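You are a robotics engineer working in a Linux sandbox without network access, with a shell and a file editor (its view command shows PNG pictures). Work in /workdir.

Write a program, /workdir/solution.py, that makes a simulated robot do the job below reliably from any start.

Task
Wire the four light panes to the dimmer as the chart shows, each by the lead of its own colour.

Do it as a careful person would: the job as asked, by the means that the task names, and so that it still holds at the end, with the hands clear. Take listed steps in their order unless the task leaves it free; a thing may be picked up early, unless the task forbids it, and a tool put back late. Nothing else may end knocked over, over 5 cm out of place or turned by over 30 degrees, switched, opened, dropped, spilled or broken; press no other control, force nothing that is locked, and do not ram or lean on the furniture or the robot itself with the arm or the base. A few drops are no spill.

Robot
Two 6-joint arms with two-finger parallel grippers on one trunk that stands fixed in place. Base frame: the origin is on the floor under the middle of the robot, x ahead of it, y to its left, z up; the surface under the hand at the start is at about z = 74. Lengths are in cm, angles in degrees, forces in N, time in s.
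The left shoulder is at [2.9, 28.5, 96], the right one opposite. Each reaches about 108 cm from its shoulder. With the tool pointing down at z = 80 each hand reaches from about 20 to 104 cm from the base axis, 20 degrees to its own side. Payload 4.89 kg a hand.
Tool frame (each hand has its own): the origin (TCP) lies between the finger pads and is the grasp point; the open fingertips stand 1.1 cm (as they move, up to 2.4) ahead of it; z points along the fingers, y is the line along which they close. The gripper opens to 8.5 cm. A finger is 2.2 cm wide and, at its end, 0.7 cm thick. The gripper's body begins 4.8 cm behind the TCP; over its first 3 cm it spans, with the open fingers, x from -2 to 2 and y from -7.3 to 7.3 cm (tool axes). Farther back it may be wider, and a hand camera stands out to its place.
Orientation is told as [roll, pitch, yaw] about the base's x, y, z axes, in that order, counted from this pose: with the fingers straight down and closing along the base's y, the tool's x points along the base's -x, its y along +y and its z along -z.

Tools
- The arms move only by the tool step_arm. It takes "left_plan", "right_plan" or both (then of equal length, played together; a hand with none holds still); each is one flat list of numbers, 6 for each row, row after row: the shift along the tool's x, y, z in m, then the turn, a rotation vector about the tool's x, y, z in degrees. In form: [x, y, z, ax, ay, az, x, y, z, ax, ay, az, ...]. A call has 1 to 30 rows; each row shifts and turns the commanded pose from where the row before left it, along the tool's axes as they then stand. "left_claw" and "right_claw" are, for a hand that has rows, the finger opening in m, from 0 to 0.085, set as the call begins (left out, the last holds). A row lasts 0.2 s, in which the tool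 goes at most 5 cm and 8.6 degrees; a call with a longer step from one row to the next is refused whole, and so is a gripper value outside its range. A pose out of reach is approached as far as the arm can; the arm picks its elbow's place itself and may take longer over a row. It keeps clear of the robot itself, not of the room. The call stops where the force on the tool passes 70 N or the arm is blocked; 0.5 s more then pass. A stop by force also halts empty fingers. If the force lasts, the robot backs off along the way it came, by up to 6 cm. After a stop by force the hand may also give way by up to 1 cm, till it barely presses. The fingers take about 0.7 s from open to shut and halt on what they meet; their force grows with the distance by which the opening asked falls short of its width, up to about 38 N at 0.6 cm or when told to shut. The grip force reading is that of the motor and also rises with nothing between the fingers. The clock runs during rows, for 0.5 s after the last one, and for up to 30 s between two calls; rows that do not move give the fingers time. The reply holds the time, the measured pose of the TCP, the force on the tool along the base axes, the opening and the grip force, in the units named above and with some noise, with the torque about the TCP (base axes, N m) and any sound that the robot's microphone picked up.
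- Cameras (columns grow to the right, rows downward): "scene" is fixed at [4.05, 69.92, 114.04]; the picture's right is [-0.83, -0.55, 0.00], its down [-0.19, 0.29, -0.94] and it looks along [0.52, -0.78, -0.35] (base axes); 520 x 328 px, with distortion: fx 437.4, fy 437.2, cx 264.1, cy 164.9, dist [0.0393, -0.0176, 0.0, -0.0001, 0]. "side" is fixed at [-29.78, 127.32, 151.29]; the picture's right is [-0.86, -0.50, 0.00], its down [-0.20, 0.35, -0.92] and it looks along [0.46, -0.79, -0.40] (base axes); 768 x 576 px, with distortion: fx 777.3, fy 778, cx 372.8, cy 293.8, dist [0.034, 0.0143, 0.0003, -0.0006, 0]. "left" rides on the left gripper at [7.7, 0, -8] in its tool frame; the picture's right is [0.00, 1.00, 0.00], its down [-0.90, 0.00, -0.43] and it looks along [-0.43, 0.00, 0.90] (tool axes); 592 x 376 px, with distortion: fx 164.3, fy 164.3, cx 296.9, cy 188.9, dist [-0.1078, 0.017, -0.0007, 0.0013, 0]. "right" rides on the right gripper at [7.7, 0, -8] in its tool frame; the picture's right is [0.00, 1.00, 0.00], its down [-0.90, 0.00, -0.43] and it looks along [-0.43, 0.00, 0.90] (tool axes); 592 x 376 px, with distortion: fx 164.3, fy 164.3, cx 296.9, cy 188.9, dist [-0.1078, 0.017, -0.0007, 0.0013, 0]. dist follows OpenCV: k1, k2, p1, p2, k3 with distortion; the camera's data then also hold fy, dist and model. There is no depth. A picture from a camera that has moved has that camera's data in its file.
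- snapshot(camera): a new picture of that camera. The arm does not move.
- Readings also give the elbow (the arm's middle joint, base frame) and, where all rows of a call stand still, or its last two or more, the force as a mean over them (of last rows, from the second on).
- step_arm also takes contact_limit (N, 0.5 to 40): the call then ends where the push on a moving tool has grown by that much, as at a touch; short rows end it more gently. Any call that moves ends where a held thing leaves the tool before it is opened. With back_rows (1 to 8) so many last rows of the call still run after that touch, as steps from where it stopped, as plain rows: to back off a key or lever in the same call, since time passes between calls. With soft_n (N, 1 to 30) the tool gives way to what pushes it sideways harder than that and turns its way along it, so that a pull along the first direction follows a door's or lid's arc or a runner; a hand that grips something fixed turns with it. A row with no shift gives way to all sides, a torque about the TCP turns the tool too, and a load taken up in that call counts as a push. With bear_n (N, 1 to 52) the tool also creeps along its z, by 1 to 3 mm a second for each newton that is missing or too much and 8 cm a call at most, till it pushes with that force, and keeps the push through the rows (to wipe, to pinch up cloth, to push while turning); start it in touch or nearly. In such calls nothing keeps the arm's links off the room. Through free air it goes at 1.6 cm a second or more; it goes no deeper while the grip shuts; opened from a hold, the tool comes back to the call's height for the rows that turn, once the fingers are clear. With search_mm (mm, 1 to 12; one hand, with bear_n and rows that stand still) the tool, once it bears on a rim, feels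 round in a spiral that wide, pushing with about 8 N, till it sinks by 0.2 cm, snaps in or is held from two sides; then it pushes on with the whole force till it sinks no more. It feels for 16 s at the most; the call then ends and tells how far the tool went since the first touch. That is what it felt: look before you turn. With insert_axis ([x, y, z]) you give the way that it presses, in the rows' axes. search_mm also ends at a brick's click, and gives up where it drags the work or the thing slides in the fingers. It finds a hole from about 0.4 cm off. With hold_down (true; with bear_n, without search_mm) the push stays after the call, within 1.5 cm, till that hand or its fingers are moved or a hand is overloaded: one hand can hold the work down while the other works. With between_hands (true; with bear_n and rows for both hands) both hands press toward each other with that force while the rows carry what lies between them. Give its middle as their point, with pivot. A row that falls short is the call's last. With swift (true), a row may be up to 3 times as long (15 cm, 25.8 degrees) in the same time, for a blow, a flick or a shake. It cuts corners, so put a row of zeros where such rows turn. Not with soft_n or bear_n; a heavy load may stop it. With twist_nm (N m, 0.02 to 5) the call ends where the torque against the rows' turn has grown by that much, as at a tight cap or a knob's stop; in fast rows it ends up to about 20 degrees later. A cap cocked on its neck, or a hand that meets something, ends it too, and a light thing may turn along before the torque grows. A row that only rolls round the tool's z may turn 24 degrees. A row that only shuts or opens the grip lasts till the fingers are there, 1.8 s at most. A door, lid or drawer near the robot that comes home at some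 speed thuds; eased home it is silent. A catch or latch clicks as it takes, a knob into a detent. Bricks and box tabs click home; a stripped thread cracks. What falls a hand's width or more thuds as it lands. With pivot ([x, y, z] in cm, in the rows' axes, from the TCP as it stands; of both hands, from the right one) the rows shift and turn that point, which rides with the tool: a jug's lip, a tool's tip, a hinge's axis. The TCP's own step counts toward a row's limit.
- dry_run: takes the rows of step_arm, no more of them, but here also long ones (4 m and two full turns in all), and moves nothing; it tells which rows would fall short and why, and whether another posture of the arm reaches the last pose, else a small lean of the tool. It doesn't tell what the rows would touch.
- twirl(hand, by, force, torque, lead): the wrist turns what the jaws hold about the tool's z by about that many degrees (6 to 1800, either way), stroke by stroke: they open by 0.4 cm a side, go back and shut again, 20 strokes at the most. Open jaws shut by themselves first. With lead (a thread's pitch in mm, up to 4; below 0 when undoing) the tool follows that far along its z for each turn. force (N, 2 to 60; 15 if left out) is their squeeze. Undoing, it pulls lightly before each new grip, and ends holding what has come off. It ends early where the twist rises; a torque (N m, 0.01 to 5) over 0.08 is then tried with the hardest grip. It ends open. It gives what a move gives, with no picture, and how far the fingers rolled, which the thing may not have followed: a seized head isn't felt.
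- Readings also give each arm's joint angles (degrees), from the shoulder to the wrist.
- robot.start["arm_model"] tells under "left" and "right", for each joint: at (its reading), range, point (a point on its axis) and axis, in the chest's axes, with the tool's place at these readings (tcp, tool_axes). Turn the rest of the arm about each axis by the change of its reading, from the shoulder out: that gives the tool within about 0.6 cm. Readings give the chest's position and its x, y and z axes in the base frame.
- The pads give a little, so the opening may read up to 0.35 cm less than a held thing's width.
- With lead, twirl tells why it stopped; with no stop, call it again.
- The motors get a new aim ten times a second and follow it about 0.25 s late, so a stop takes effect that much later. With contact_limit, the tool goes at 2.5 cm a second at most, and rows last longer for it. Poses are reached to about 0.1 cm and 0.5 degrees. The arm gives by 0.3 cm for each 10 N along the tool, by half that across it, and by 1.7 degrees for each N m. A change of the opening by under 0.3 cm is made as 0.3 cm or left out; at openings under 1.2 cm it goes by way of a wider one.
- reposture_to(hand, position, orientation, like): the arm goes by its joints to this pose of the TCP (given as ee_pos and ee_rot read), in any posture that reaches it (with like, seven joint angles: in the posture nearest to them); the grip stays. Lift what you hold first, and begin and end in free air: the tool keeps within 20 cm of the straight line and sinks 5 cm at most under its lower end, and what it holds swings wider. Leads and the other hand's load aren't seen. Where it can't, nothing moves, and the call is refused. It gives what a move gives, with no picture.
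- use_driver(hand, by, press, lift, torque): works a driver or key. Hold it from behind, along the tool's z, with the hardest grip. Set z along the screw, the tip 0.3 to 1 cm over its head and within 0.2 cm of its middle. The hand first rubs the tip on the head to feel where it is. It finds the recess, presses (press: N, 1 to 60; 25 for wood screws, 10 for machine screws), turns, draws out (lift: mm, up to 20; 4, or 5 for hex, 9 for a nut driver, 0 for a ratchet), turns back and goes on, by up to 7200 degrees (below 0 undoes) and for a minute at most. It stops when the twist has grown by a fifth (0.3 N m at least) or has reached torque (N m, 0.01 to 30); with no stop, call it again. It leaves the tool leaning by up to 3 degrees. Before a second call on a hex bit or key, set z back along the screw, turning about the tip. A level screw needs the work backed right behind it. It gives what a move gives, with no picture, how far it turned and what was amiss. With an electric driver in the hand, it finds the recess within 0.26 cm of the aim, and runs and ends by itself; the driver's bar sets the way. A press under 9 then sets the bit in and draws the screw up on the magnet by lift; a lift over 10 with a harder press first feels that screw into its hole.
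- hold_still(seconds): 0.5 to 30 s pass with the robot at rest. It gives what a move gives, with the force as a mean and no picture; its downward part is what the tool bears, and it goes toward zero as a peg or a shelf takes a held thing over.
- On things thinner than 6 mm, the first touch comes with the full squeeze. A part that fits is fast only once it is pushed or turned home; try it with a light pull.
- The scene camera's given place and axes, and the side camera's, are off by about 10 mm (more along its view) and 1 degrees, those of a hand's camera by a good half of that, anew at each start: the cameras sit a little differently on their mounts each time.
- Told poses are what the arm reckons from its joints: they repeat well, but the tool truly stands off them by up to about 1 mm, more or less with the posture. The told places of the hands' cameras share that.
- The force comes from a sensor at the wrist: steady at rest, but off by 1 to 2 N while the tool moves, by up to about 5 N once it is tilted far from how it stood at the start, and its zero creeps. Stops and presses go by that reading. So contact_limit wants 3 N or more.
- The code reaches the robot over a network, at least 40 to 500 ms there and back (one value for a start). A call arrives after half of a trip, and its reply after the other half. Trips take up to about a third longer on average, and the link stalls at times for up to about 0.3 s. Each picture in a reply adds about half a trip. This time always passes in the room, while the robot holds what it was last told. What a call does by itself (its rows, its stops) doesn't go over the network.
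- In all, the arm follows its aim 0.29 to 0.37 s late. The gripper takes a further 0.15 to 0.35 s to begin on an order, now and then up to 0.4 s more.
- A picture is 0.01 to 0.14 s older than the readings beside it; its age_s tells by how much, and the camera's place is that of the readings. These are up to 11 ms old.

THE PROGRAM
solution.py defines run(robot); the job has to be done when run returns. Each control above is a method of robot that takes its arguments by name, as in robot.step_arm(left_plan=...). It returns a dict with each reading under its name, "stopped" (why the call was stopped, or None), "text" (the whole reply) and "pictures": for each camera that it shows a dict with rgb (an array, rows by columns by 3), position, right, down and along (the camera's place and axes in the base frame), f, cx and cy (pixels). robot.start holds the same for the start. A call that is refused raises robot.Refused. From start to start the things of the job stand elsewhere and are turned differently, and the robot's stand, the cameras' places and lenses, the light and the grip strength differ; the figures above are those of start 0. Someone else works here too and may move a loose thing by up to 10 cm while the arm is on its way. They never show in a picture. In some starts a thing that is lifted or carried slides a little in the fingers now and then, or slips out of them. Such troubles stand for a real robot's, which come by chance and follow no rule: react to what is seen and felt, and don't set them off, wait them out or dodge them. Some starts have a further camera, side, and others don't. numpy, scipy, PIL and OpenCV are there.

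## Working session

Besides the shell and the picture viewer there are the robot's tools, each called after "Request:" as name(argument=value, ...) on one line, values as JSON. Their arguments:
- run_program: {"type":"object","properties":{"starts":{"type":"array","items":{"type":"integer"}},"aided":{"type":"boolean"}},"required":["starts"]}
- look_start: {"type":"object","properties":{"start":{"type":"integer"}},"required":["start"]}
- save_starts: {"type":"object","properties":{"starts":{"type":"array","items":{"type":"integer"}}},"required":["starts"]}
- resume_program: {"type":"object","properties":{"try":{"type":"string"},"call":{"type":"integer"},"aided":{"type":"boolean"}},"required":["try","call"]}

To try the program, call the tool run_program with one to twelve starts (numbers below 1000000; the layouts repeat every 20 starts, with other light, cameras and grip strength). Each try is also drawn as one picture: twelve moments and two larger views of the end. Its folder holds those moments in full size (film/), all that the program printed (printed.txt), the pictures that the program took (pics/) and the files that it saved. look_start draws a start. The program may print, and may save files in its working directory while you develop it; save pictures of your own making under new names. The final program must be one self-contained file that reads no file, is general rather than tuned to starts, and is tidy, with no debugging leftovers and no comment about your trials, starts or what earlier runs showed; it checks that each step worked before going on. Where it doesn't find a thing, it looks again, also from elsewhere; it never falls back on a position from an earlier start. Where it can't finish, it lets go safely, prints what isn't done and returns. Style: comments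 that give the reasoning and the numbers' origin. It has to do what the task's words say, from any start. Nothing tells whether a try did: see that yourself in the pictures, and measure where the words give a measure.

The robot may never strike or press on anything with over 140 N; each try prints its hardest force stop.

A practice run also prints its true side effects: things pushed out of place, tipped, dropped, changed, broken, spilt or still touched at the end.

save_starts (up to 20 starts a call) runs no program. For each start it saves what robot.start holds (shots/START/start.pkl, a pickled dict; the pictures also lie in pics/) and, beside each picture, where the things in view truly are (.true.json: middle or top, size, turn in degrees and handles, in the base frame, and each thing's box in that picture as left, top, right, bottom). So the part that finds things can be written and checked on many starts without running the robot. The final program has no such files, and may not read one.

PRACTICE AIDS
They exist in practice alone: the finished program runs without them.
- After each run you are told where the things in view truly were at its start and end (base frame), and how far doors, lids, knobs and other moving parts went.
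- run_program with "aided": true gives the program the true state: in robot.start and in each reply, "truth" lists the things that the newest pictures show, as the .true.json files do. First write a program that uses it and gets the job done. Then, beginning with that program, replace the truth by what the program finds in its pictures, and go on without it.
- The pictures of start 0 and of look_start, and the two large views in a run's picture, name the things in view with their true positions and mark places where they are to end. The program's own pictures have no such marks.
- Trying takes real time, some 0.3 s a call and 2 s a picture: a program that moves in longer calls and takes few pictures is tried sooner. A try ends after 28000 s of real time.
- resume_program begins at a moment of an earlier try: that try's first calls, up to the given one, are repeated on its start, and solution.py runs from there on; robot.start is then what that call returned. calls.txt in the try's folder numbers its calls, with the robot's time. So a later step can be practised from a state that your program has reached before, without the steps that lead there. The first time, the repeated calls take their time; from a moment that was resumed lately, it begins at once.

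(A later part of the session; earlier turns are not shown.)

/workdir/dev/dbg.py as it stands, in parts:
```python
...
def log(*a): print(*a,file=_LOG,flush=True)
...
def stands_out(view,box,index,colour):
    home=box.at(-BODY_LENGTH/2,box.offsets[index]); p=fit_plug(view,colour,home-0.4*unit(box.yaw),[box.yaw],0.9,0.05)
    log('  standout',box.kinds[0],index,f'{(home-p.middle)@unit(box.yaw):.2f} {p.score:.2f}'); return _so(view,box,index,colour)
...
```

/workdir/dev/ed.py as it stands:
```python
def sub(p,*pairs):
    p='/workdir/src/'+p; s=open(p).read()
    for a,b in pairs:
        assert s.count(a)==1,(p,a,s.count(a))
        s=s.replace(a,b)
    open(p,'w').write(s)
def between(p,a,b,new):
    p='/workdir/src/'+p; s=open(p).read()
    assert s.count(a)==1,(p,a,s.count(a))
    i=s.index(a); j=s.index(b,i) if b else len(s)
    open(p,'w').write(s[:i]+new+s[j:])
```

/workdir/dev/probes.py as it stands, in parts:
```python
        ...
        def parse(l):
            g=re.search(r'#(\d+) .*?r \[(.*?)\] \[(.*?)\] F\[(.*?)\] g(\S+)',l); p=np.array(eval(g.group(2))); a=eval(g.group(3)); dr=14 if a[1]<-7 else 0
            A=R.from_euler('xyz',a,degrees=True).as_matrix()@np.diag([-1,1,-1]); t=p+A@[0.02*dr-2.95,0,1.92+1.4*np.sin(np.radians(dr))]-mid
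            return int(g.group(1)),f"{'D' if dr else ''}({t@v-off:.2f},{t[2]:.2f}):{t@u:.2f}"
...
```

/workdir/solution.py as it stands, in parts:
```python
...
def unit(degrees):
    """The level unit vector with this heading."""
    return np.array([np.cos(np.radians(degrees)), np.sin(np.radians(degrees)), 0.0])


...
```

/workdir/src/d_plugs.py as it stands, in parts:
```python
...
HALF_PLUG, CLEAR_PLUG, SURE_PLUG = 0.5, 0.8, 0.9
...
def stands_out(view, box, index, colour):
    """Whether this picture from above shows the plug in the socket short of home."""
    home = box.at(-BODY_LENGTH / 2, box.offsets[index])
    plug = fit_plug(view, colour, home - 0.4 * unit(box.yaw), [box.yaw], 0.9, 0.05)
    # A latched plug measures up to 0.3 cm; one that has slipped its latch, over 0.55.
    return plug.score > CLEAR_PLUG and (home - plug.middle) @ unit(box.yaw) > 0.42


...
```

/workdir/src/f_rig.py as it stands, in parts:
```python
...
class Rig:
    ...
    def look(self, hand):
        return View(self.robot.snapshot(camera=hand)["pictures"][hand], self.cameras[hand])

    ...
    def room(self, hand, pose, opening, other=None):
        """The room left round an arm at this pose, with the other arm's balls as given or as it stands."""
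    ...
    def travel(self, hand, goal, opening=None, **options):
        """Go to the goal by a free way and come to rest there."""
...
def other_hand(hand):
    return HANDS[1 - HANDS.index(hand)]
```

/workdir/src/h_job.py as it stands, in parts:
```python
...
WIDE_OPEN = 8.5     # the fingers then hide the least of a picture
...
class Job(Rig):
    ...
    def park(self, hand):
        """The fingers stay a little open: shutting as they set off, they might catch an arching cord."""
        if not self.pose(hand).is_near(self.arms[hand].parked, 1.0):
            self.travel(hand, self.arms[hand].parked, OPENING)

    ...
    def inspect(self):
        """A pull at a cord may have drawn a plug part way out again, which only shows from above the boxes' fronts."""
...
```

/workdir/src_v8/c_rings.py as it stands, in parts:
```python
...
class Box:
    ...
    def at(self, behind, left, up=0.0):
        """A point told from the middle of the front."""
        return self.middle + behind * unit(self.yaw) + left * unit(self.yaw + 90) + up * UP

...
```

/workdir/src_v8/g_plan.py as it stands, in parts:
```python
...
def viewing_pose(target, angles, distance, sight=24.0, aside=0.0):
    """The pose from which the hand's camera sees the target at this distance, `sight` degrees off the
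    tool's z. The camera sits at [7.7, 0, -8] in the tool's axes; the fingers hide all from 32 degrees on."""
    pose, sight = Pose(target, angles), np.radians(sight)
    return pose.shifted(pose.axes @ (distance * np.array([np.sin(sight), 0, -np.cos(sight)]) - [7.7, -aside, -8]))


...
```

```bash
cd /workdir && PYTHONPATH=dev python - <<'EOF'
from ed import *
between('h_job.py','''    def inspect(self):''','''    def ring_shows''','''    def inspect(self):
        """A pull at a cord may have drawn a plug part way out again, which only shows from right above it."""
        for box in self.boxes:
            hand = "right" if box.middle[1] < self.boxes[0].middle[1] else "left"
            self.park(other_hand(hand))
            poses = [viewing_pose(box.at(-out, 0.0), [0, 0, box.yaw], 29.0, 0.0) for out in (1.5, 5.0, 10.0)]
            self.travel(hand, next((pose for pose in poses if self.room(hand, pose, WIDE_OPEN) > 1.0), poses[0]), WIDE_OPEN)
            view = self.look(hand)
            # Where the picture is still against a latch that has been heard twice more, it is the picture that errs.
            self.doubtful += [(box, index) for index, colour in box.plugged.items()
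                              if stands_out(view, box, index, colour) and self.pressed.count((box, index)) < 2]

''')
EOF
dev/mk.sh dev/dbg.py; awk 'length>125' src/*.py
```

```text
(no output)
```

Request:
run_program(starts=[300,306,308,314,319,320,326,334,339,301,305,310])

```text
start 300: the program ran to its end; ended at 1105 s after 539 calls; force stops 0; side effects: none; picture: runs/055_start300/film.png
truly, at the start (base frame, cm): green lead middle [50.3, -19.3, 74.3]; green plug middle [45.2, -5.6, 74.5], turned -157.0 degrees; green plug middle [50.0, -4.9, 74.5], turned -173.0 degrees; amber lead middle [41.4, 29.2, 74.2]; amber plug middle [34.2, 16.6, 74.5], turned -8.0 degrees; amber plug middle [38.7, 14.9, 74.5], turned -16.0 degrees; red lead middle [43.6, 16.9, 74.2]; red plug middle [41.2, 2.5, 74.5], turned 38.0 degrees; red plug middle [45.4, 4.8, 74.5], turned 40.0 degrees; blue lead middle [44.3, -23.5, 74.3]; blue plug middle [35.6, -11.8, 74.5], turned 27.0 degrees; blue plug middle [40.0, -9.7, 74.5], turned 25.0 degrees; green and amber screen middle [65.6, 23.7, 83.9], turned -90.0 degrees; red and blue screen middle [64.3, -23.9, 83.9], turned -85.0 degrees; dimmer middle [64.1, -0.5, 77.3], turned -91.0 degrees; brass thumb nut middle [65.5, 40.0, 74.7], turned 90.0 degrees
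truly, at the end (base frame, cm): green lead middle [48.1, 13.3, 75.8]; green plug middle [59.8, 28.8, 78.2], turned 87.0 degrees; green plug middle [58.5, 1.9, 78.2], turned 74.0 degrees; amber lead middle [46.5, 6.2, 75.8]; amber plug middle [58.4, -7.3, 78.2], turned -90.0 degrees; amber plug middle [59.9, 18.6, 78.2], turned -95.0 degrees; red lead middle [48.4, -6.2, 76.1]; red plug middle [58.2, -19.3, 78.2], turned -89.0 degrees; red plug middle [58.5, 6.5, 78.2], turned 90.0 degrees; blue lead middle [54.9, -11.5, 77.1]; blue plug middle [58.4, -2.7, 78.2], turned -91.0 degrees; blue plug middle [59.0, -29.4, 78.2], turned -82.0 degrees
#354 take: the fingers shut to 0.0 cm, which is not the plug's width
All four panes are wired as the chart shows.
calls 539 real 1084

start 306: the program ran to its end; ended at 1083 s after 530 calls; force stops 0; side effects: none; picture: runs/055_start306/film.png
truly, at the start (base frame, cm): green lead middle [48.5, -19.1, 74.3]; green plug middle [47.3, -5.6, 74.6], turned -109.0 degrees; green plug middle [52.1, -4.2, 74.6], turned -178.0 degrees; amber lead middle [36.8, 27.0, 74.2]; amber plug middle [34.6, 12.6, 74.5], turned 14.0 degrees; amber plug middle [39.4, 12.6, 74.5], turned 5.0 degrees; red lead middle [48.0, 26.5, 74.2]; red plug middle [45.5, 12.1, 74.5], turned 13.0 degrees; red plug middle [50.3, 12.1, 74.5], turned 5.0 degrees; blue lead middle [48.9, -7.6, 74.2]; blue plug middle [38.4, 2.5, 74.5], turned 37.0 degrees; blue plug middle [42.3, 5.4, 74.5], turned 42.0 degrees; red and blue screen middle [61.6, -23.9, 83.9], turned -98.0 degrees; green and amber screen middle [63.4, 24.4, 83.9], turned -103.0 degrees; dimmer middle [62.2, 0.2, 77.3], turned -95.0 degrees; brass thumb nut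 middle [60.0, 43.0, 74.7], turned 90.0 degrees
truly, at the end (base frame, cm): green lead middle [45.8, 18.4, 75.7]; green plug middle [59.0, 30.7, 78.2], turned -87.0 degrees; green plug middle [56.8, 3.0, 78.2], turned 81.0 degrees; amber lead middle [44.3, 5.2, 76.3]; amber plug middle [55.9, -6.1, 78.2], turned -96.0 degrees; amber plug middle [56.7, 20.7, 78.2], turned 78.0 degrees; red lead middle [44.3, -5.2, 75.8]; red plug middle [56.5, -18.1, 78.2], turned 115.0 degrees; red plug middle [57.2, 7.6, 78.2], turned 86.0 degrees; blue lead middle [45.7, -14.1, 76.6]; blue plug middle [56.4, -1.5, 78.2], turned -95.0 degrees; blue plug middle [55.3, -28.2, 78.2], turned -106.0 degrees
#381 carry: a cord holds the hand back
All four panes are wired as the chart shows.
calls 530 real 974

start 308: the program ran to its end; ended at 1298 s after 584 calls; force stops 0; side effects: none; picture: runs/055_start308/film.png
truly, at the start (base frame, cm): green lead middle [36.8, -25.5, 74.4]; green plug middle [42.1, -12.0, 74.5], turned 156.0 degrees; green plug middle [45.9, -14.2, 74.6], turned -25.0 degrees; amber lead middle [50.8, 10.0, 74.2]; amber plug middle [41.1, -0.9, 74.5], turned -26.0 degrees; amber plug middle [45.2, -3.5, 74.5], turned -28.0 degrees; red lead middle [41.3, 28.6, 74.2]; red plug middle [40.6, 14.0, 74.5], turned 21.0 degrees; red plug middle [45.4, 14.6, 74.5], turned 12.0 degrees; blue lead middle [35.6, -26.8, 74.3]; blue plug middle [27.0, -14.8, 74.5], turned 117.0 degrees; blue plug middle [31.3, -13.1, 74.5], turned 22.0 degrees; green and amber screen middle [56.6, 24.1, 84.0], turned -77.0 degrees; red and blue screen middle [60.4, -24.5, 83.9], turned -91.0 degrees; wiring chart middle [78.1, -10.1, 91.3], turned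 -88.0 degrees; brass thumb nut middle [60.5, 40.0, 74.7], turned 90.0 degrees
truly, at the end (base frame, cm): green lead middle [40.5, 10.4, 75.8]; green plug middle [49.8, 27.3, 78.2], turned 99.0 degrees; green plug middle [53.9, 3.0, 78.2], turned 78.0 degrees; amber lead middle [39.4, 5.2, 75.9]; amber plug middle [52.3, -6.0, 78.2], turned 79.0 degrees; amber plug middle [52.2, 17.4, 78.2], turned 107.0 degrees; red lead middle [42.8, -6.3, 75.7]; red plug middle [54.8, -19.1, 78.2], turned -96.0 degrees; red plug middle [55.0, 7.5, 78.2], turned 80.0 degrees; blue lead middle [46.3, -10.3, 76.8]; blue plug middle [53.2, -1.5, 78.2], turned -96.0 degrees; blue plug middle [54.4, -29.3, 78.2], turned 87.0 degrees
#420 take: the fingers shut to 1.41 cm, which is not the plug's width
#515 carry: a cord holds the hand back
All four panes are wired as the chart shows.
calls 584 real 1182

start 314: the program ran to its end; ended at 1117 s after 541 calls; force stops 0; side effects: none; picture: runs/055_start314/film.png
truly, at the start (base frame, cm): green lead middle [50.9, -23.6, 74.2]; green plug middle [42.8, -11.5, 74.5], turned 71.0 degrees; green plug middle [47.2, -9.5, 74.5], turned 27.0 degrees; amber lead middle [38.3, 15.4, 74.2]; amber plug middle [35.7, 1.1, 74.5], turned 12.0 degrees; amber plug middle [40.5, 1.0, 74.5], turned 4.0 degrees; red lead middle [50.5, 15.6, 74.2]; red plug middle [50.1, 1.1, 74.5], turned 27.0 degrees; red plug middle [54.9, 1.7, 74.5], turned 14.0 degrees; blue lead middle [34.0, -28.9, 74.2]; blue plug middle [32.8, -14.4, 74.5], turned 147.0 degrees; blue plug middle [37.6, -14.8, 74.5], turned -1.0 degrees; red and blue screen middle [60.3, -23.2, 84.0], turned -86.0 degrees; green and amber screen middle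 [65.3, 23.9, 83.9], turned -88.0 degrees; wiring chart middle [82.0, -3.5, 91.3], turned -84.0 degrees; dimmer middle [64.7, 0.0, 77.3], turned -87.0 degrees
truly, at the end (base frame, cm): green lead middle [52.1, 11.0, 77.9]; green plug middle [59.4, 28.7, 78.2], turned -89.0 degrees; green plug middle [58.8, 2.0, 78.2], turned -88.0 degrees; amber lead middle [50.5, 9.0, 77.4]; amber plug middle [59.4, -7.2, 78.2], turned 96.0 degrees; amber plug middle [59.9, 18.5, 78.2], turned -100.0 degrees; red lead middle [45.7, -1.9, 76.2]; red plug middle [54.2, -18.5, 78.2], turned 97.0 degrees; red plug middle [58.5, 6.6, 78.2], turned 94.0 degrees; blue lead middle [44.4, -15.1, 76.0]; blue plug middle [59.1, -2.6, 78.2], turned 93.0 degrees; blue plug middle [54.8, -28.7, 78.2], turned -80.0 degrees
All four panes are wired as the chart shows.
calls 541 real 1055

start 319: the program ran to its end; ended at 1407 s after 649 calls; force stops 0; side effects: none; picture: runs/055_start319/film.png
truly, at the start (base frame, cm): green lead middle [37.5, -31.9, 74.2]; green plug middle [38.9, -17.4, 74.5], turned 130.0 degrees; green plug middle [43.5, -18.6, 74.5], turned -11.0 degrees; amber lead middle [49.6, 2.8, 74.2]; amber plug middle [38.9, -7.0, 74.5], turned -34.0 degrees; amber plug middle [42.6, -9.9, 74.5], turned 141.0 degrees; red lead middle [52.7, 25.1, 74.2]; red plug middle [43.7, 13.7, 74.5], turned -23.0 degrees; red plug middle [47.9, 11.3, 74.5], turned 149.0 degrees; blue lead middle [30.0, -21.0, 74.2]; blue plug middle [28.4, -6.6, 74.5], turned 148.0 degrees; blue plug middle [33.2, -6.8, 74.5], turned 0.0 degrees; red and blue screen middle [59.2, -28.3, 83.9], turned -90.0 degrees; green and amber screen middle [59.0, 18.4, 84.0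], turned -91.0 degrees; dimmer middle [58.8, -5.1, 77.4], turned -84.0 degrees; wiring chart middle [80.2, -8.2, 91.3], turned -108.0 degrees
truly, at the end (base frame, cm): green lead middle [40.8, 10.1, 75.8]; green plug middle [53.6, 23.8, 78.2], turned -78.0 degrees; green plug middle [53.0, -3.3, 78.2], turned -82.0 degrees; amber lead middle [43.7, 1.8, 77.3]; amber plug middle [53.8, -12.5, 78.2], turned -85.0 degrees; amber plug middle [53.2, 13.6, 78.2], turned -100.0 degrees; red lead middle [40.2, -10.9, 75.5]; red plug middle [53.4, -23.2, 78.2], turned -98.0 degrees; red plug middle [52.6, 1.3, 78.2], turned 98.0 degrees; blue lead middle [41.2, -21.5, 75.5]; blue plug middle [53.5, -7.9, 78.2], turned 95.0 degrees; blue plug middle [53.5, -33.4, 78.2], turned -90.0 degrees
#351 take: the fingers shut to 0.0 cm, which is not the plug's width
#385 take: the fingers did not get down to the plug
All four panes are wired as the chart shows.
calls 649 real 1203

start 320: the program ran to its end; ended at 1332 s after 627 calls; force stops 0; side effects: none; picture: runs/055_start320/film.png
truly, at the start (base frame, cm): green lead middle [50.3, -19.3, 74.3]; green plug middle [45.2, -5.6, 74.5], turned -157.0 degrees; green plug middle [50.0, -4.9, 74.5], turned -173.0 degrees; amber lead middle [41.4, 29.2, 74.2]; amber plug middle [34.2, 16.6, 74.5], turned -8.0 degrees; amber plug middle [38.7, 14.9, 74.5], turned -16.0 degrees; red lead middle [43.6, 16.9, 74.2]; red plug middle [41.2, 2.5, 74.5], turned 38.0 degrees; red plug middle [45.4, 4.8, 74.5], turned 40.0 degrees; blue lead middle [44.3, -23.5, 74.3]; blue plug middle [35.6, -11.8, 74.5], turned 27.0 degrees; blue plug middle [40.0, -9.7, 74.5], turned 25.0 degrees; red and blue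 screen middle [64.3, -23.9, 83.9], turned -85.0 degrees; green and amber screen middle [65.6, 23.7, 83.9], turned -90.0 degrees; dimmer middle [64.1, -0.5, 77.3], turned -91.0 degrees; wiring chart middle [84.9, 5.3, 91.3], turned -87.0 degrees
truly, at the end (base frame, cm): green lead middle [46.8, 16.1, 75.4]; green plug middle [59.9, 28.8, 78.2], turned 88.0 degrees; green plug middle [58.4, 1.9, 78.2], turned 88.0 degrees; amber lead middle [52.3, 5.9, 76.9]; amber plug middle [58.3, -7.3, 78.2], turned 88.0 degrees; amber plug middle [59.8, 18.5, 78.2], turned 91.0 degrees; red lead middle [46.1, -4.7, 75.5]; red plug middle [58.2, -19.3, 78.2], turned -88.0 degrees; red plug middle [58.4, 6.5, 78.2], turned 93.0 degrees; blue lead middle [50.0, -18.1, 76.6]; blue plug middle [58.3, -2.7, 78.2], turned 88.0 degrees; blue plug middle [59.0, -29.4, 78.1], turned 96.0 degrees
All four panes are wired as the chart shows.
calls 627 real 1202

start 326: the program ran to its end; ended at 1117 s after 562 calls; force stops 0; side effects: none; picture: runs/055_start326/film.png
truly, at the start (base frame, cm): green lead middle [48.5, -19.1, 74.3]; green plug middle [47.3, -5.6, 74.6], turned -109.0 degrees; green plug middle [52.1, -4.2, 74.6], turned -178.0 degrees; amber lead middle [36.8, 27.0, 74.2]; amber plug middle [34.6, 12.6, 74.5], turned 14.0 degrees; amber plug middle [39.4, 12.6, 74.5], turned 5.0 degrees; red lead middle [48.0, 26.5, 74.2]; red plug middle [45.5, 12.1, 74.5], turned 13.0 degrees; red plug middle [50.3, 12.1, 74.5], turned 5.0 degrees; blue lead middle [48.9, -7.6, 74.2]; blue plug middle [38.4, 2.5, 74.5], turned 37.0 degrees; blue plug middle [42.3, 5.4, 74.5], turned 42.0 degrees; green and amber screen middle [63.4, 24.4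, 83.9], turned -103.0 degrees; brass thumb nut middle [65.5, 40.0, 74.7], turned 90.0 degrees; red and blue screen middle [61.6, -23.9, 83.9], turned -98.0 degrees; brass thumb nut middle [60.0, 43.0, 74.7], turned 90.0 degrees
truly, at the end (base frame, cm): green lead middle [45.8, 18.2, 75.6]; green plug middle [59.1, 30.7, 78.2], turned -89.0 degrees; green plug middle [56.7, 3.0, 78.2], turned 76.0 degrees; amber lead middle [44.5, 5.0, 76.4]; amber plug middle [55.9, -6.1, 78.2], turned -97.0 degrees; amber plug middle [56.7, 20.7, 78.2], turned 83.0 degrees; red lead middle [44.5, -6.1, 75.7]; red plug middle [56.6, -18.1, 78.2], turned 85.0 degrees; red plug middle [57.2, 7.6, 78.2], turned 86.0 degrees; blue lead middle [44.4, -14.0, 76.8]; blue plug middle [55.4, -28.2, 78.2], turned -100.0 degrees; blue plug middle [56.4, -1.6, 78.2], turned -95.0 degrees
#379 carry: a cord holds the hand back
All four panes are wired as the chart shows.
calls 562 real 1012

start 334: the program ran to its end; ended at 1061 s after 499 calls; force stops 0; side effects: none; picture: runs/055_start334/film.png
truly, at the start (base frame, cm): green lead middle [50.9, -23.6, 74.2]; green plug middle [42.8, -11.5, 74.5], turned 71.0 degrees; green plug middle [47.2, -9.5, 74.5], turned 27.0 degrees; amber lead middle [38.3, 15.4, 74.2]; amber plug middle [35.7, 1.1, 74.5], turned 12.0 degrees; amber plug middle [40.5, 1.0, 74.5], turned 4.0 degrees; red lead middle [50.5, 15.6, 74.2]; red plug middle [50.1, 1.1, 74.5], turned 27.0 degrees; red plug middle [54.9, 1.8, 74.5], turned 14.0 degrees; blue lead middle [34.1, -28.9, 74.2]; blue plug middle [32.8, -14.4, 74.5], turned 147.0 degrees; blue plug middle [37.6, -14.8, 74.5], turned -1.0 degrees; red and blue screen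 middle [60.3, -23.1, 84.0], turned -86.0 degrees; green and amber screen middle [65.3, 23.9, 83.9], turned -88.0 degrees; wiring chart middle [82.0, -3.5, 91.3], turned -84.0 degrees; dimmer middle [64.7, 0.0, 77.3], turned -87.0 degrees
truly, at the end (base frame, cm): green lead middle [50.6, 12.1, 76.7]; green plug middle [59.4, 28.7, 78.2], turned -84.0 degrees; green plug middle [58.9, 2.0, 78.2], turned 97.0 degrees; amber lead middle [48.8, 7.7, 76.1]; amber plug middle [59.5, -7.2, 78.2], turned 95.0 degrees; amber plug middle [59.9, 18.6, 78.2], turned 109.0 degrees; red lead middle [43.9, -5.0, 75.5]; red plug middle [54.2, -18.3, 78.2], turned -101.0 degrees; red plug middle [58.6, 6.6, 78.2], turned 98.0 degrees; blue lead middle [44.4, -15.0, 75.9]; blue plug middle [59.1, -2.6, 78.2], turned 92.0 degrees; blue plug middle [54.8, -28.5, 78.2], turned 87.0 degrees
All four panes are wired as the chart shows.
calls 499 real 970

start 339: the program ran to its end; ended at 1436 s after 579 calls; force stops 0; side effects: none; picture: runs/055_start339/film.png
truly, at the start (base frame, cm): green lead middle [37.5, -31.9, 74.2]; green plug middle [38.9, -17.4, 74.5], turned 130.0 degrees; green plug middle [43.5, -18.6, 74.5], turned -11.0 degrees; amber lead middle [49.6, 2.8, 74.2]; amber plug middle [38.9, -7.0, 74.5], turned -34.0 degrees; amber plug middle [42.6, -9.9, 74.5], turned 141.0 degrees; red lead middle [52.7, 25.1, 74.2]; red plug middle [43.7, 13.7, 74.5], turned -23.0 degrees; red plug middle [47.9, 11.3, 74.5], turned 149.0 degrees; blue lead middle [30.0, -21.0, 74.2]; blue plug middle [28.4, -6.6, 74.5], turned 148.0 degrees; blue plug middle [33.2, -6.8, 74.5], turned 0.0 degrees; green and amber screen middle [59.0, 18.4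, 84.0], turned -91.0 degrees; red and blue screen middle [59.2, -28.3, 83.9], turned -90.0 degrees; brass thumb nut middle [60.5, 35.0, 74.7], turned 90.0 degrees; wiring chart middle [80.2, -8.2, 91.3], turned -108.0 degrees
truly, at the end (base frame, cm): green lead middle [40.8, 9.4, 75.6]; green plug middle [53.5, 23.5, 78.2], turned 76.0 degrees; green plug middle [53.0, -3.2, 78.2], turned -83.0 degrees; amber lead middle [44.8, -3.6, 75.8]; amber plug middle [53.3, 13.3, 78.2], turned 90.0 degrees; amber plug middle [53.9, -12.4, 78.2], turned 95.0 degrees; red lead middle [40.2, -11.3, 75.5]; red plug middle [53.4, -23.2, 78.2], turned -99.0 degrees; red plug middle [52.6, 1.3, 78.2], turned 99.0 degrees; blue lead middle [40.8, -21.1, 75.9]; blue plug middle [53.5, -7.8, 78.2], turned 97.0 degrees; blue plug middle [53.5, -33.4, 78.2], turned 89.0 degrees
All four panes are wired as the chart shows.
calls 579 real 1150

start 301: the program ran to its end; ended at 1046 s after 515 calls; force stops 0; side effects: none; picture: runs/055_start301/film.png
truly, at the start (base frame, cm): green lead middle [42.3, -21.2, 74.3]; green plug middle [45.2, -7.4, 74.5], turned 158.0 degrees; green plug middle [50.0, -8.4, 74.5], turned -15.0 degrees; amber lead middle [25.0, 18.3, 74.1]; amber plug middle [29.0, 4.3, 74.5], turned -155.0 degrees; amber plug middle [33.3, 6.4, 74.5], turned -155.0 degrees; red lead middle [44.6, 23.8, 74.2]; red plug middle [43.1, 9.3, 74.5], turned 18.0 degrees; red plug middle [47.9, 9.6, 74.5], turned 9.0 degrees; blue lead middle [38.0, -16.1, 74.3]; blue plug middle [35.1, -2.0, 74.5], turned -178.0 degrees; blue plug middle [39.8, -1.6, 74.5], turned -177.0 degrees; green and amber screen middle [60.1, 23.0, 83.9],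 turned -95.0 degrees; brass thumb nut middle [60.5, 40.0, 74.7], turned 90.0 degrees; lantern roof middle [72.5, 44.5, 75.6], turned -90.0 degrees; roof rest middle [72.5, 44.5, 74.6], turned -90.0 degrees
truly, at the end (base frame, cm): green lead middle [43.2, 15.1, 75.7]; green plug middle [54.8, 28.6, 78.2], turned 82.0 degrees; green plug middle [54.1, 2.0, 78.2], turned 92.0 degrees; amber lead middle [41.4, 5.8, 75.9]; amber plug middle [54.3, -7.2, 78.2], turned -96.0 degrees; amber plug middle [53.9, 18.4, 78.2], turned -96.0 degrees; red lead middle [42.9, -3.2, 76.1]; red plug middle [54.0, 6.6, 78.2], turned 93.0 degrees; red plug middle [52.3, -18.7, 78.2], turned -85.0 degrees; blue lead middle [43.0, -15.7, 76.4]; blue plug middle [54.3, -2.6, 78.2], turned 86.0 degrees; blue plug middle [53.2, -28.9, 78.2], turned -10.0 degrees
All four panes are wired as the chart shows.
calls 515 real 918

start 305: the program ran to its end; ended at 1115 s after 541 calls; force stops 0; side effects: none; picture: runs/055_start305/film.png
truly, at the start (base frame, cm): green lead middle [45.7, -25.3, 74.2]; green plug middle [38.9, -13.3, 74.5], turned -164.0 degrees; green plug middle [42.8, -10.6, 74.5], turned 36.0 degrees; amber lead middle [41.0, 15.0, 74.2]; amber plug middle [31.6, 3.9, 74.5], turned -18.0 degrees; amber plug middle [35.7, 1.5, 74.5], turned -26.0 degrees; red lead middle [52.3, 21.6, 74.2]; red plug middle [49.2, 7.3, 74.5], turned 47.0 degrees; red plug middle [54.0, 7.1, 74.5], turned 0.0 degrees; blue lead middle [23.8, -25.9, 73.9]; blue plug middle [25.8, -11.5, 74.5], turned -18.0 degrees; blue plug middle [30.4, -13.0, 74.5], turned -18.0 degrees; red and blue screen middle [58.4, -23.4, 83.9], turned -88.0 degrees; green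 and amber screen middle [56.1, 24.9, 84.0], turned -67.0 degrees; wiring chart middle [77.9, -9.4, 91.3], turned -89.0 degrees; dimmer middle [61.0, 0.0, 77.3], turned -90.0 degrees
truly, at the end (base frame, cm): green lead middle [39.4, 12.8, 75.6]; green plug middle [48.8, 27.4, 78.2], turned -62.0 degrees; green plug middle [55.2, 2.3, 78.2], turned -87.0 degrees; amber lead middle [43.0, 4.2, 76.5]; amber plug middle [52.7, 18.0, 78.2], turned -71.0 degrees; amber plug middle [55.2, -6.9, 78.2], turned -88.0 degrees; red lead middle [41.4, -4.2, 75.5]; red plug middle [52.6, -18.4, 78.2], turned 100.0 degrees; red plug middle [55.2, 6.9, 78.2], turned 101.0 degrees; blue lead middle [41.6, -15.1, 75.8]; blue plug middle [55.3, -2.3, 78.2], turned -85.0 degrees; blue plug middle [52.8, -28.6, 78.2], turned -88.0 degrees
#137 take: the fingers did not get down to the plug
#261 take: the fingers did not get down to the plug
All four panes are wired as the chart shows.
calls 541 real 1010

start 310: the program ran to its end; ended at 1031 s after 470 calls; force stops 0; side effects: none; picture: runs/055_start310/film.png
truly, at the start (base frame, cm): green lead middle [44.1, -24.3, 74.2]; green plug middle [39.0, -10.7, 74.5], turned 167.0 degrees; green plug middle [43.7, -9.8, 74.5], turned -172.0 degrees; amber lead middle [24.6, 15.1, 74.1]; amber plug middle [25.7, 0.9, 74.5], turned -167.0 degrees; amber plug middle [31.3, 1.7, 74.5], turned -162.0 degrees; red lead middle [41.5, 16.0, 74.2]; red plug middle [41.2, 1.4, 74.5], turned 22.0 degrees; red plug middle [45.9, 2.1, 74.5], turned 14.0 degrees; blue lead middle [31.3, -26.5, 74.2]; blue plug middle [30.2, -12.0, 74.5], turned 146.0 degrees; blue plug middle [35.0, -12.5, 74.5], turned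 -2.0 degrees; green and amber screen middle [61.0, 24.0, 83.9], turned -90.0 degrees; red and blue screen middle [56.4, -26.3, 84.0], turned -116.0 degrees; dimmer middle [59.4, -0.4, 77.3], turned -85.0 degrees; brass thumb nut middle [60.5, 40.0, 74.7], turned 90.0 degrees
truly, at the end (base frame, cm): green lead middle [42.1, 15.4, 75.7]; green plug middle [55.2, 29.1, 78.2], turned -85.0 degrees; green plug middle [53.5, 1.4, 78.2], turned 94.0 degrees; amber lead middle [42.2, 5.7, 76.0]; amber plug middle [54.3, -7.8, 78.2], turned -97.0 degrees; amber plug middle [55.3, 18.9, 78.2], turned -92.0 degrees; red lead middle [40.5, -5.0, 75.7]; red plug middle [53.4, -19.5, 78.2], turned -123.0 degrees; red plug middle [53.1, 6.0, 78.2], turned 96.0 degrees; blue lead middle [38.9, -13.8, 75.7]; blue plug middle [53.8, -3.2, 78.2], turned 93.0 degrees; blue plug middle [49.0, -28.7, 78.2], turned 7.0 degrees
All four panes are wired as the chart shows.
calls 470 real 858
```

```bash
cd /workdir; for d in runs/055_*; do echo -n "$d "; grep standout $d/log.txt | sort -s -k2,3 | awk '{printf "%s%s %s(%s)  ", substr($2,1,1),$3,$4,$5}'; echo; done; grep -h "heard" runs/055*/log.txt | sed 's/.*heard/heard/; s/ [lr]F.*//' | sort | uniq -c; python - <<'EOF'
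import glob,re
for f in sorted(glob.glob('/workdir/runs/055_*/log.txt')):
    B={}
    for k,x,y,yaw in re.findall(r'follow_box True Box\((\w+) \[([-\d.]+),([-\d.]+),[-\d.]+\] ([-\d.]+)',open(f).read()): B.setdefault(k,[]).append((float(x),float(y),float(yaw)))
    print(f[14:26],*[f'{k}: {((v[0][0]-v[-1][0])**2+(v[0][1]-v[-1][1])**2)**.5:.1f}cm {v[-1][2]-v[0][2]:+.0f}deg' for k,v in B.items()])
EOF
```

```text
runs/055_start300 g0 -0.10(0.97)  g1 -0.25(0.95)  r0 -0.10(0.90)  r1 0.10(0.94)  w0 0.05(0.97)  w1 -0.10(0.97)  w2 0.05(0.93)  w3 -0.05(0.99)  
runs/055_start301 g0 0.10(0.96)  g1 -0.15(0.95)  r0 -0.05(0.93)  r1 -0.05(0.99)  w0 0.05(0.94)  w1 0.00(0.95)  w2 -0.25(0.96)  w3 0.00(0.97)  
runs/055_start305 g0 0.05(0.96)  g1 -0.20(0.96)  r0 -0.15(0.93)  r1 -0.15(0.99)  w0 0.10(0.94)  w1 0.15(0.97)  w2 0.00(0.96)  w3 0.15(0.98)  
runs/055_start306 g0 -0.05(0.96)  g1 -0.15(0.96)  r0 -0.15(0.96)  r1 -0.15(0.99)  w0 -0.10(0.96)  w1 -0.05(0.97)  w2 -0.15(0.96)  w3 -0.15(0.98)  
runs/055_start308 g0 -0.05(0.96)  g1 -0.20(0.93)  r0 -0.45(0.93)  r1 -0.15(0.98)  w0 -0.05(0.95)  w1 0.10(0.97)  w2 -0.15(0.95)  w3 -0.15(0.98)  
runs/055_start310 g0 0.00(0.95)  g1 -0.15(0.96)  r0 -0.20(0.96)  r1 -0.15(0.99)  w0 -0.10(0.94)  w1 0.00(0.96)  w2 -0.05(0.97)  w3 -0.05(0.98)  
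runs/055_start314 g0 -0.05(0.97)  g1 -0.20(0.97)  r0 -0.15(0.96)  r1 -0.05(0.99)  w0 0.05(0.95)  w1 0.05(0.97)  w2 -0.00(0.95)  w3 0.00(0.98)  
runs/055_start319 g0 -0.15(0.97)  g1 -0.40(0.95)  r0 -0.15(0.94)  r1 -0.10(0.98)  w0 -0.25(0.96)  w1 -0.15(0.97)  w2 -0.20(0.96)  w3 -0.05(0.98)  
runs/055_start320 g0 -0.20(0.97)  g1 -0.35(0.96)  r0 -0.30(0.93)  r1 -0.10(0.98)  w0 -0.10(0.96)  w1 -0.20(0.97)  w2 -0.20(0.97)  w3 -0.05(0.98)  
runs/055_start326 g0 -0.05(0.96)  g1 -0.10(0.97)  r0 0.00(0.92)  r1 -0.05(0.98)  w0 0.05(0.94)  w1 0.05(0.97)  w2 -0.20(0.95)  w3 0.00(0.98)  
runs/055_start334 g0 0.05(0.96)  g1 -0.35(0.96)  r0 -0.25(0.93)  r1 -0.10(0.99)  w0 -0.05(0.95)  w1 -0.20(0.95)  w2 0.05(0.97)  w3 -0.10(0.98)  
runs/055_start339 g0 -0.05(0.97)  g1 -0.30(0.96)  r0 -0.15(0.95)  r1 -0.15(0.98)  w0 -0.15(0.96)  w1 -0.05(0.97)  w2 -0.40(0.97)  w3 -0.25(0.98)  
     96 heard: snap
055_start300 white: 0.1cm +0deg red: 0.0cm +0deg green: 0.1cm +1deg
055_start301 white: 0.1cm +0deg red: 0.1cm -0deg green: 0.1cm +0deg
055_start305 white: 0.2cm +0deg red: 0.2cm -0deg green: 0.2cm +0deg
055_start306 white: 0.1cm +0deg red: 0.1cm -0deg green: 0.2cm +0deg
055_start308 white: 0.2cm +0deg red: 0.3cm -0deg green: 0.4cm +0deg
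055_start310 white: 0.1cm -0deg red: 0.2cm +0deg green: 0.1cm +0deg
055_start314 white: 0.2cm -0deg red: 0.2cm -1deg green: 0.1cm +0deg
055_start319 white: 0.2cm -0deg red: 0.1cm -0deg green: 0.1cm -1deg
055_start320 white: 0.2cm +0deg red: 0.1cm -0deg green: 0.2cm +0deg
055_start326 white: 0.0cm +0deg red: 0.0cm -0deg green: 0.1cm +0deg
055_start334 white: 0.2cm -0deg red: 0.3cm -0deg green: 0.1cm -1deg
055_start339 white: 0.1cm -1deg red: 0.2cm -0deg green: 0.3cm -1deg
```

View /workdir/runs/055_start320/film.png

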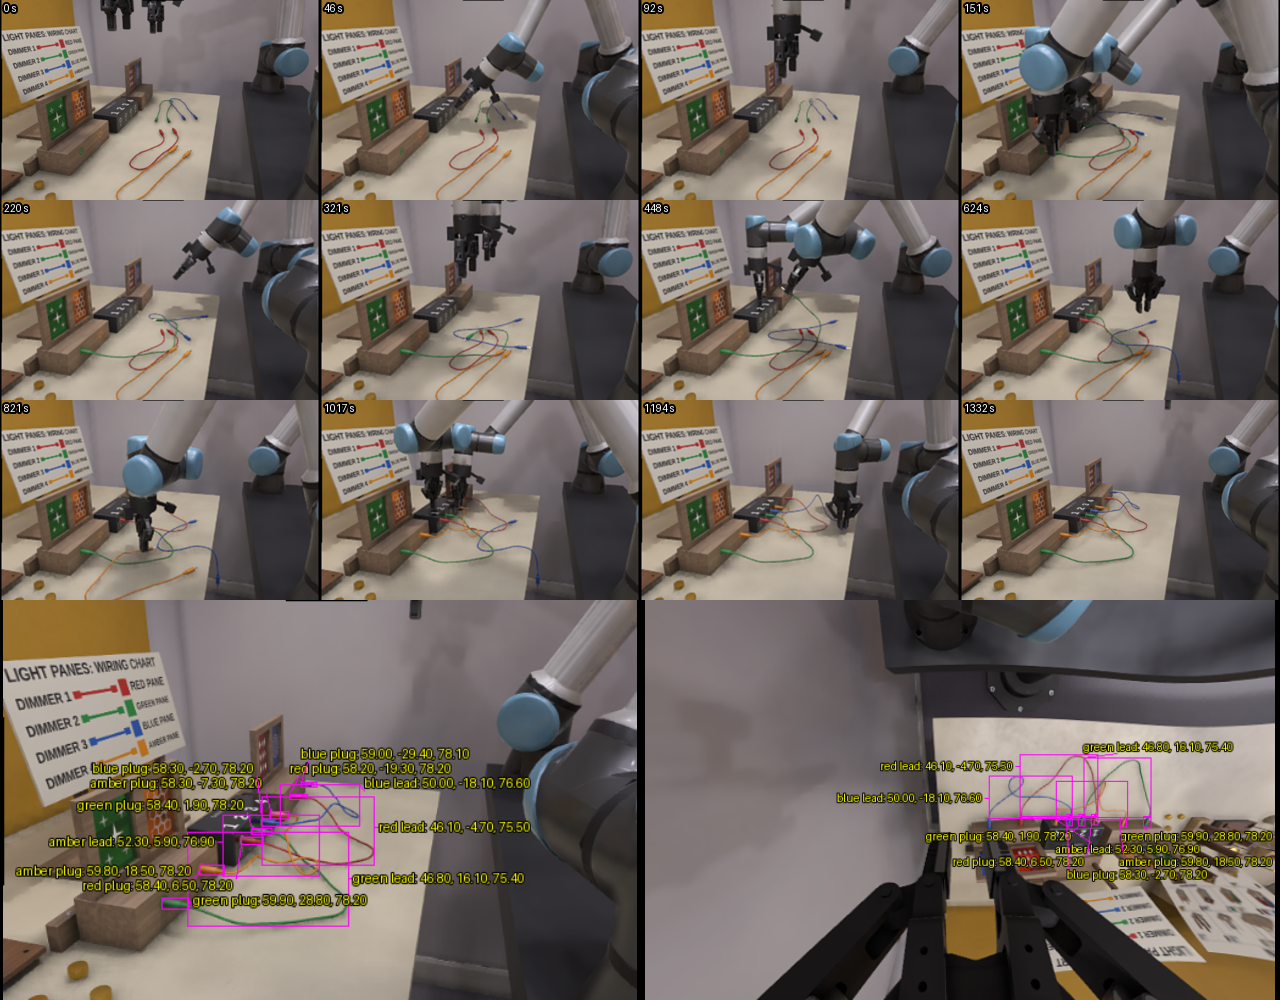

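```bash
cd /workdir && PYTHONPATH=dev python - <<'EOF'
from ed import *
sub('d_plugs.py',
('''    # A latched plug measures up to 0.3 cm; one that has slipped its latch, over 0.55.
    return plug.score > CLEAR_PLUG and (home - plug.middle) @ unit(box.yaw) > 0.42
''','''    # A latched plug measures up to 0.2 cm; one that has slipped its latch, over 0.5.
    return plug.score > CLEAR_PLUG and (home - plug.middle) @ unit(box.yaw) > 0.35
'''))
EOF
cp -r src src_v9; dev/mk.sh; python -m pyflakes solution.py 2>&1 | head; python - <<'EOF'
import ast,re,collections
s=open('/workdir/solution.py').read(); t=ast.parse(s)
names=collections.Counter(re.findall(r'[A-Za-z_]\w*',re.sub(r'#.*','',s)))
for n in ast.walk(t):
    if isinstance(n,(ast.FunctionDef,ast.ClassDef)) and names[n.name]<2: print('unused',n.name)
    if isinstance(n,ast.Name) and isinstance(n.ctx,ast.Store) and names[n.id]<2: print('unused var',n.id,n.lineno)
    if isinstance(n,ast.Attribute) and isinstance(n.ctx,ast.Store) and names[n.attr]<2: print('unused attr',n.attr)
    if isinstance(n,ast.FunctionDef):
        used={x.id for x in ast.walk(n) if isinstance(x,ast.Name) and isinstance(x.ctx,ast.Load)}
        for a in n.args.args:
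            if a.arg not in used and a.arg!='self': print('unused arg',n.name,a.arg)
        for x in ast.walk(n):
            if isinstance(x,ast.Name) and isinstance(x.ctx,ast.Store) and x.id not in used and x.id!='_': print('unused local',n.name,x.id)
print(len(s.splitlines()),max(map(len,s.splitlines())))
EOF
grep -n -i -E "trial|start [0-9]|\brun [0-9]|layout|debug|earlier|so far" solution.py; dev/mk.sh dev/dbg.py
```

```text
python3.13: No module named pyflakes
unused run
1733 125
```

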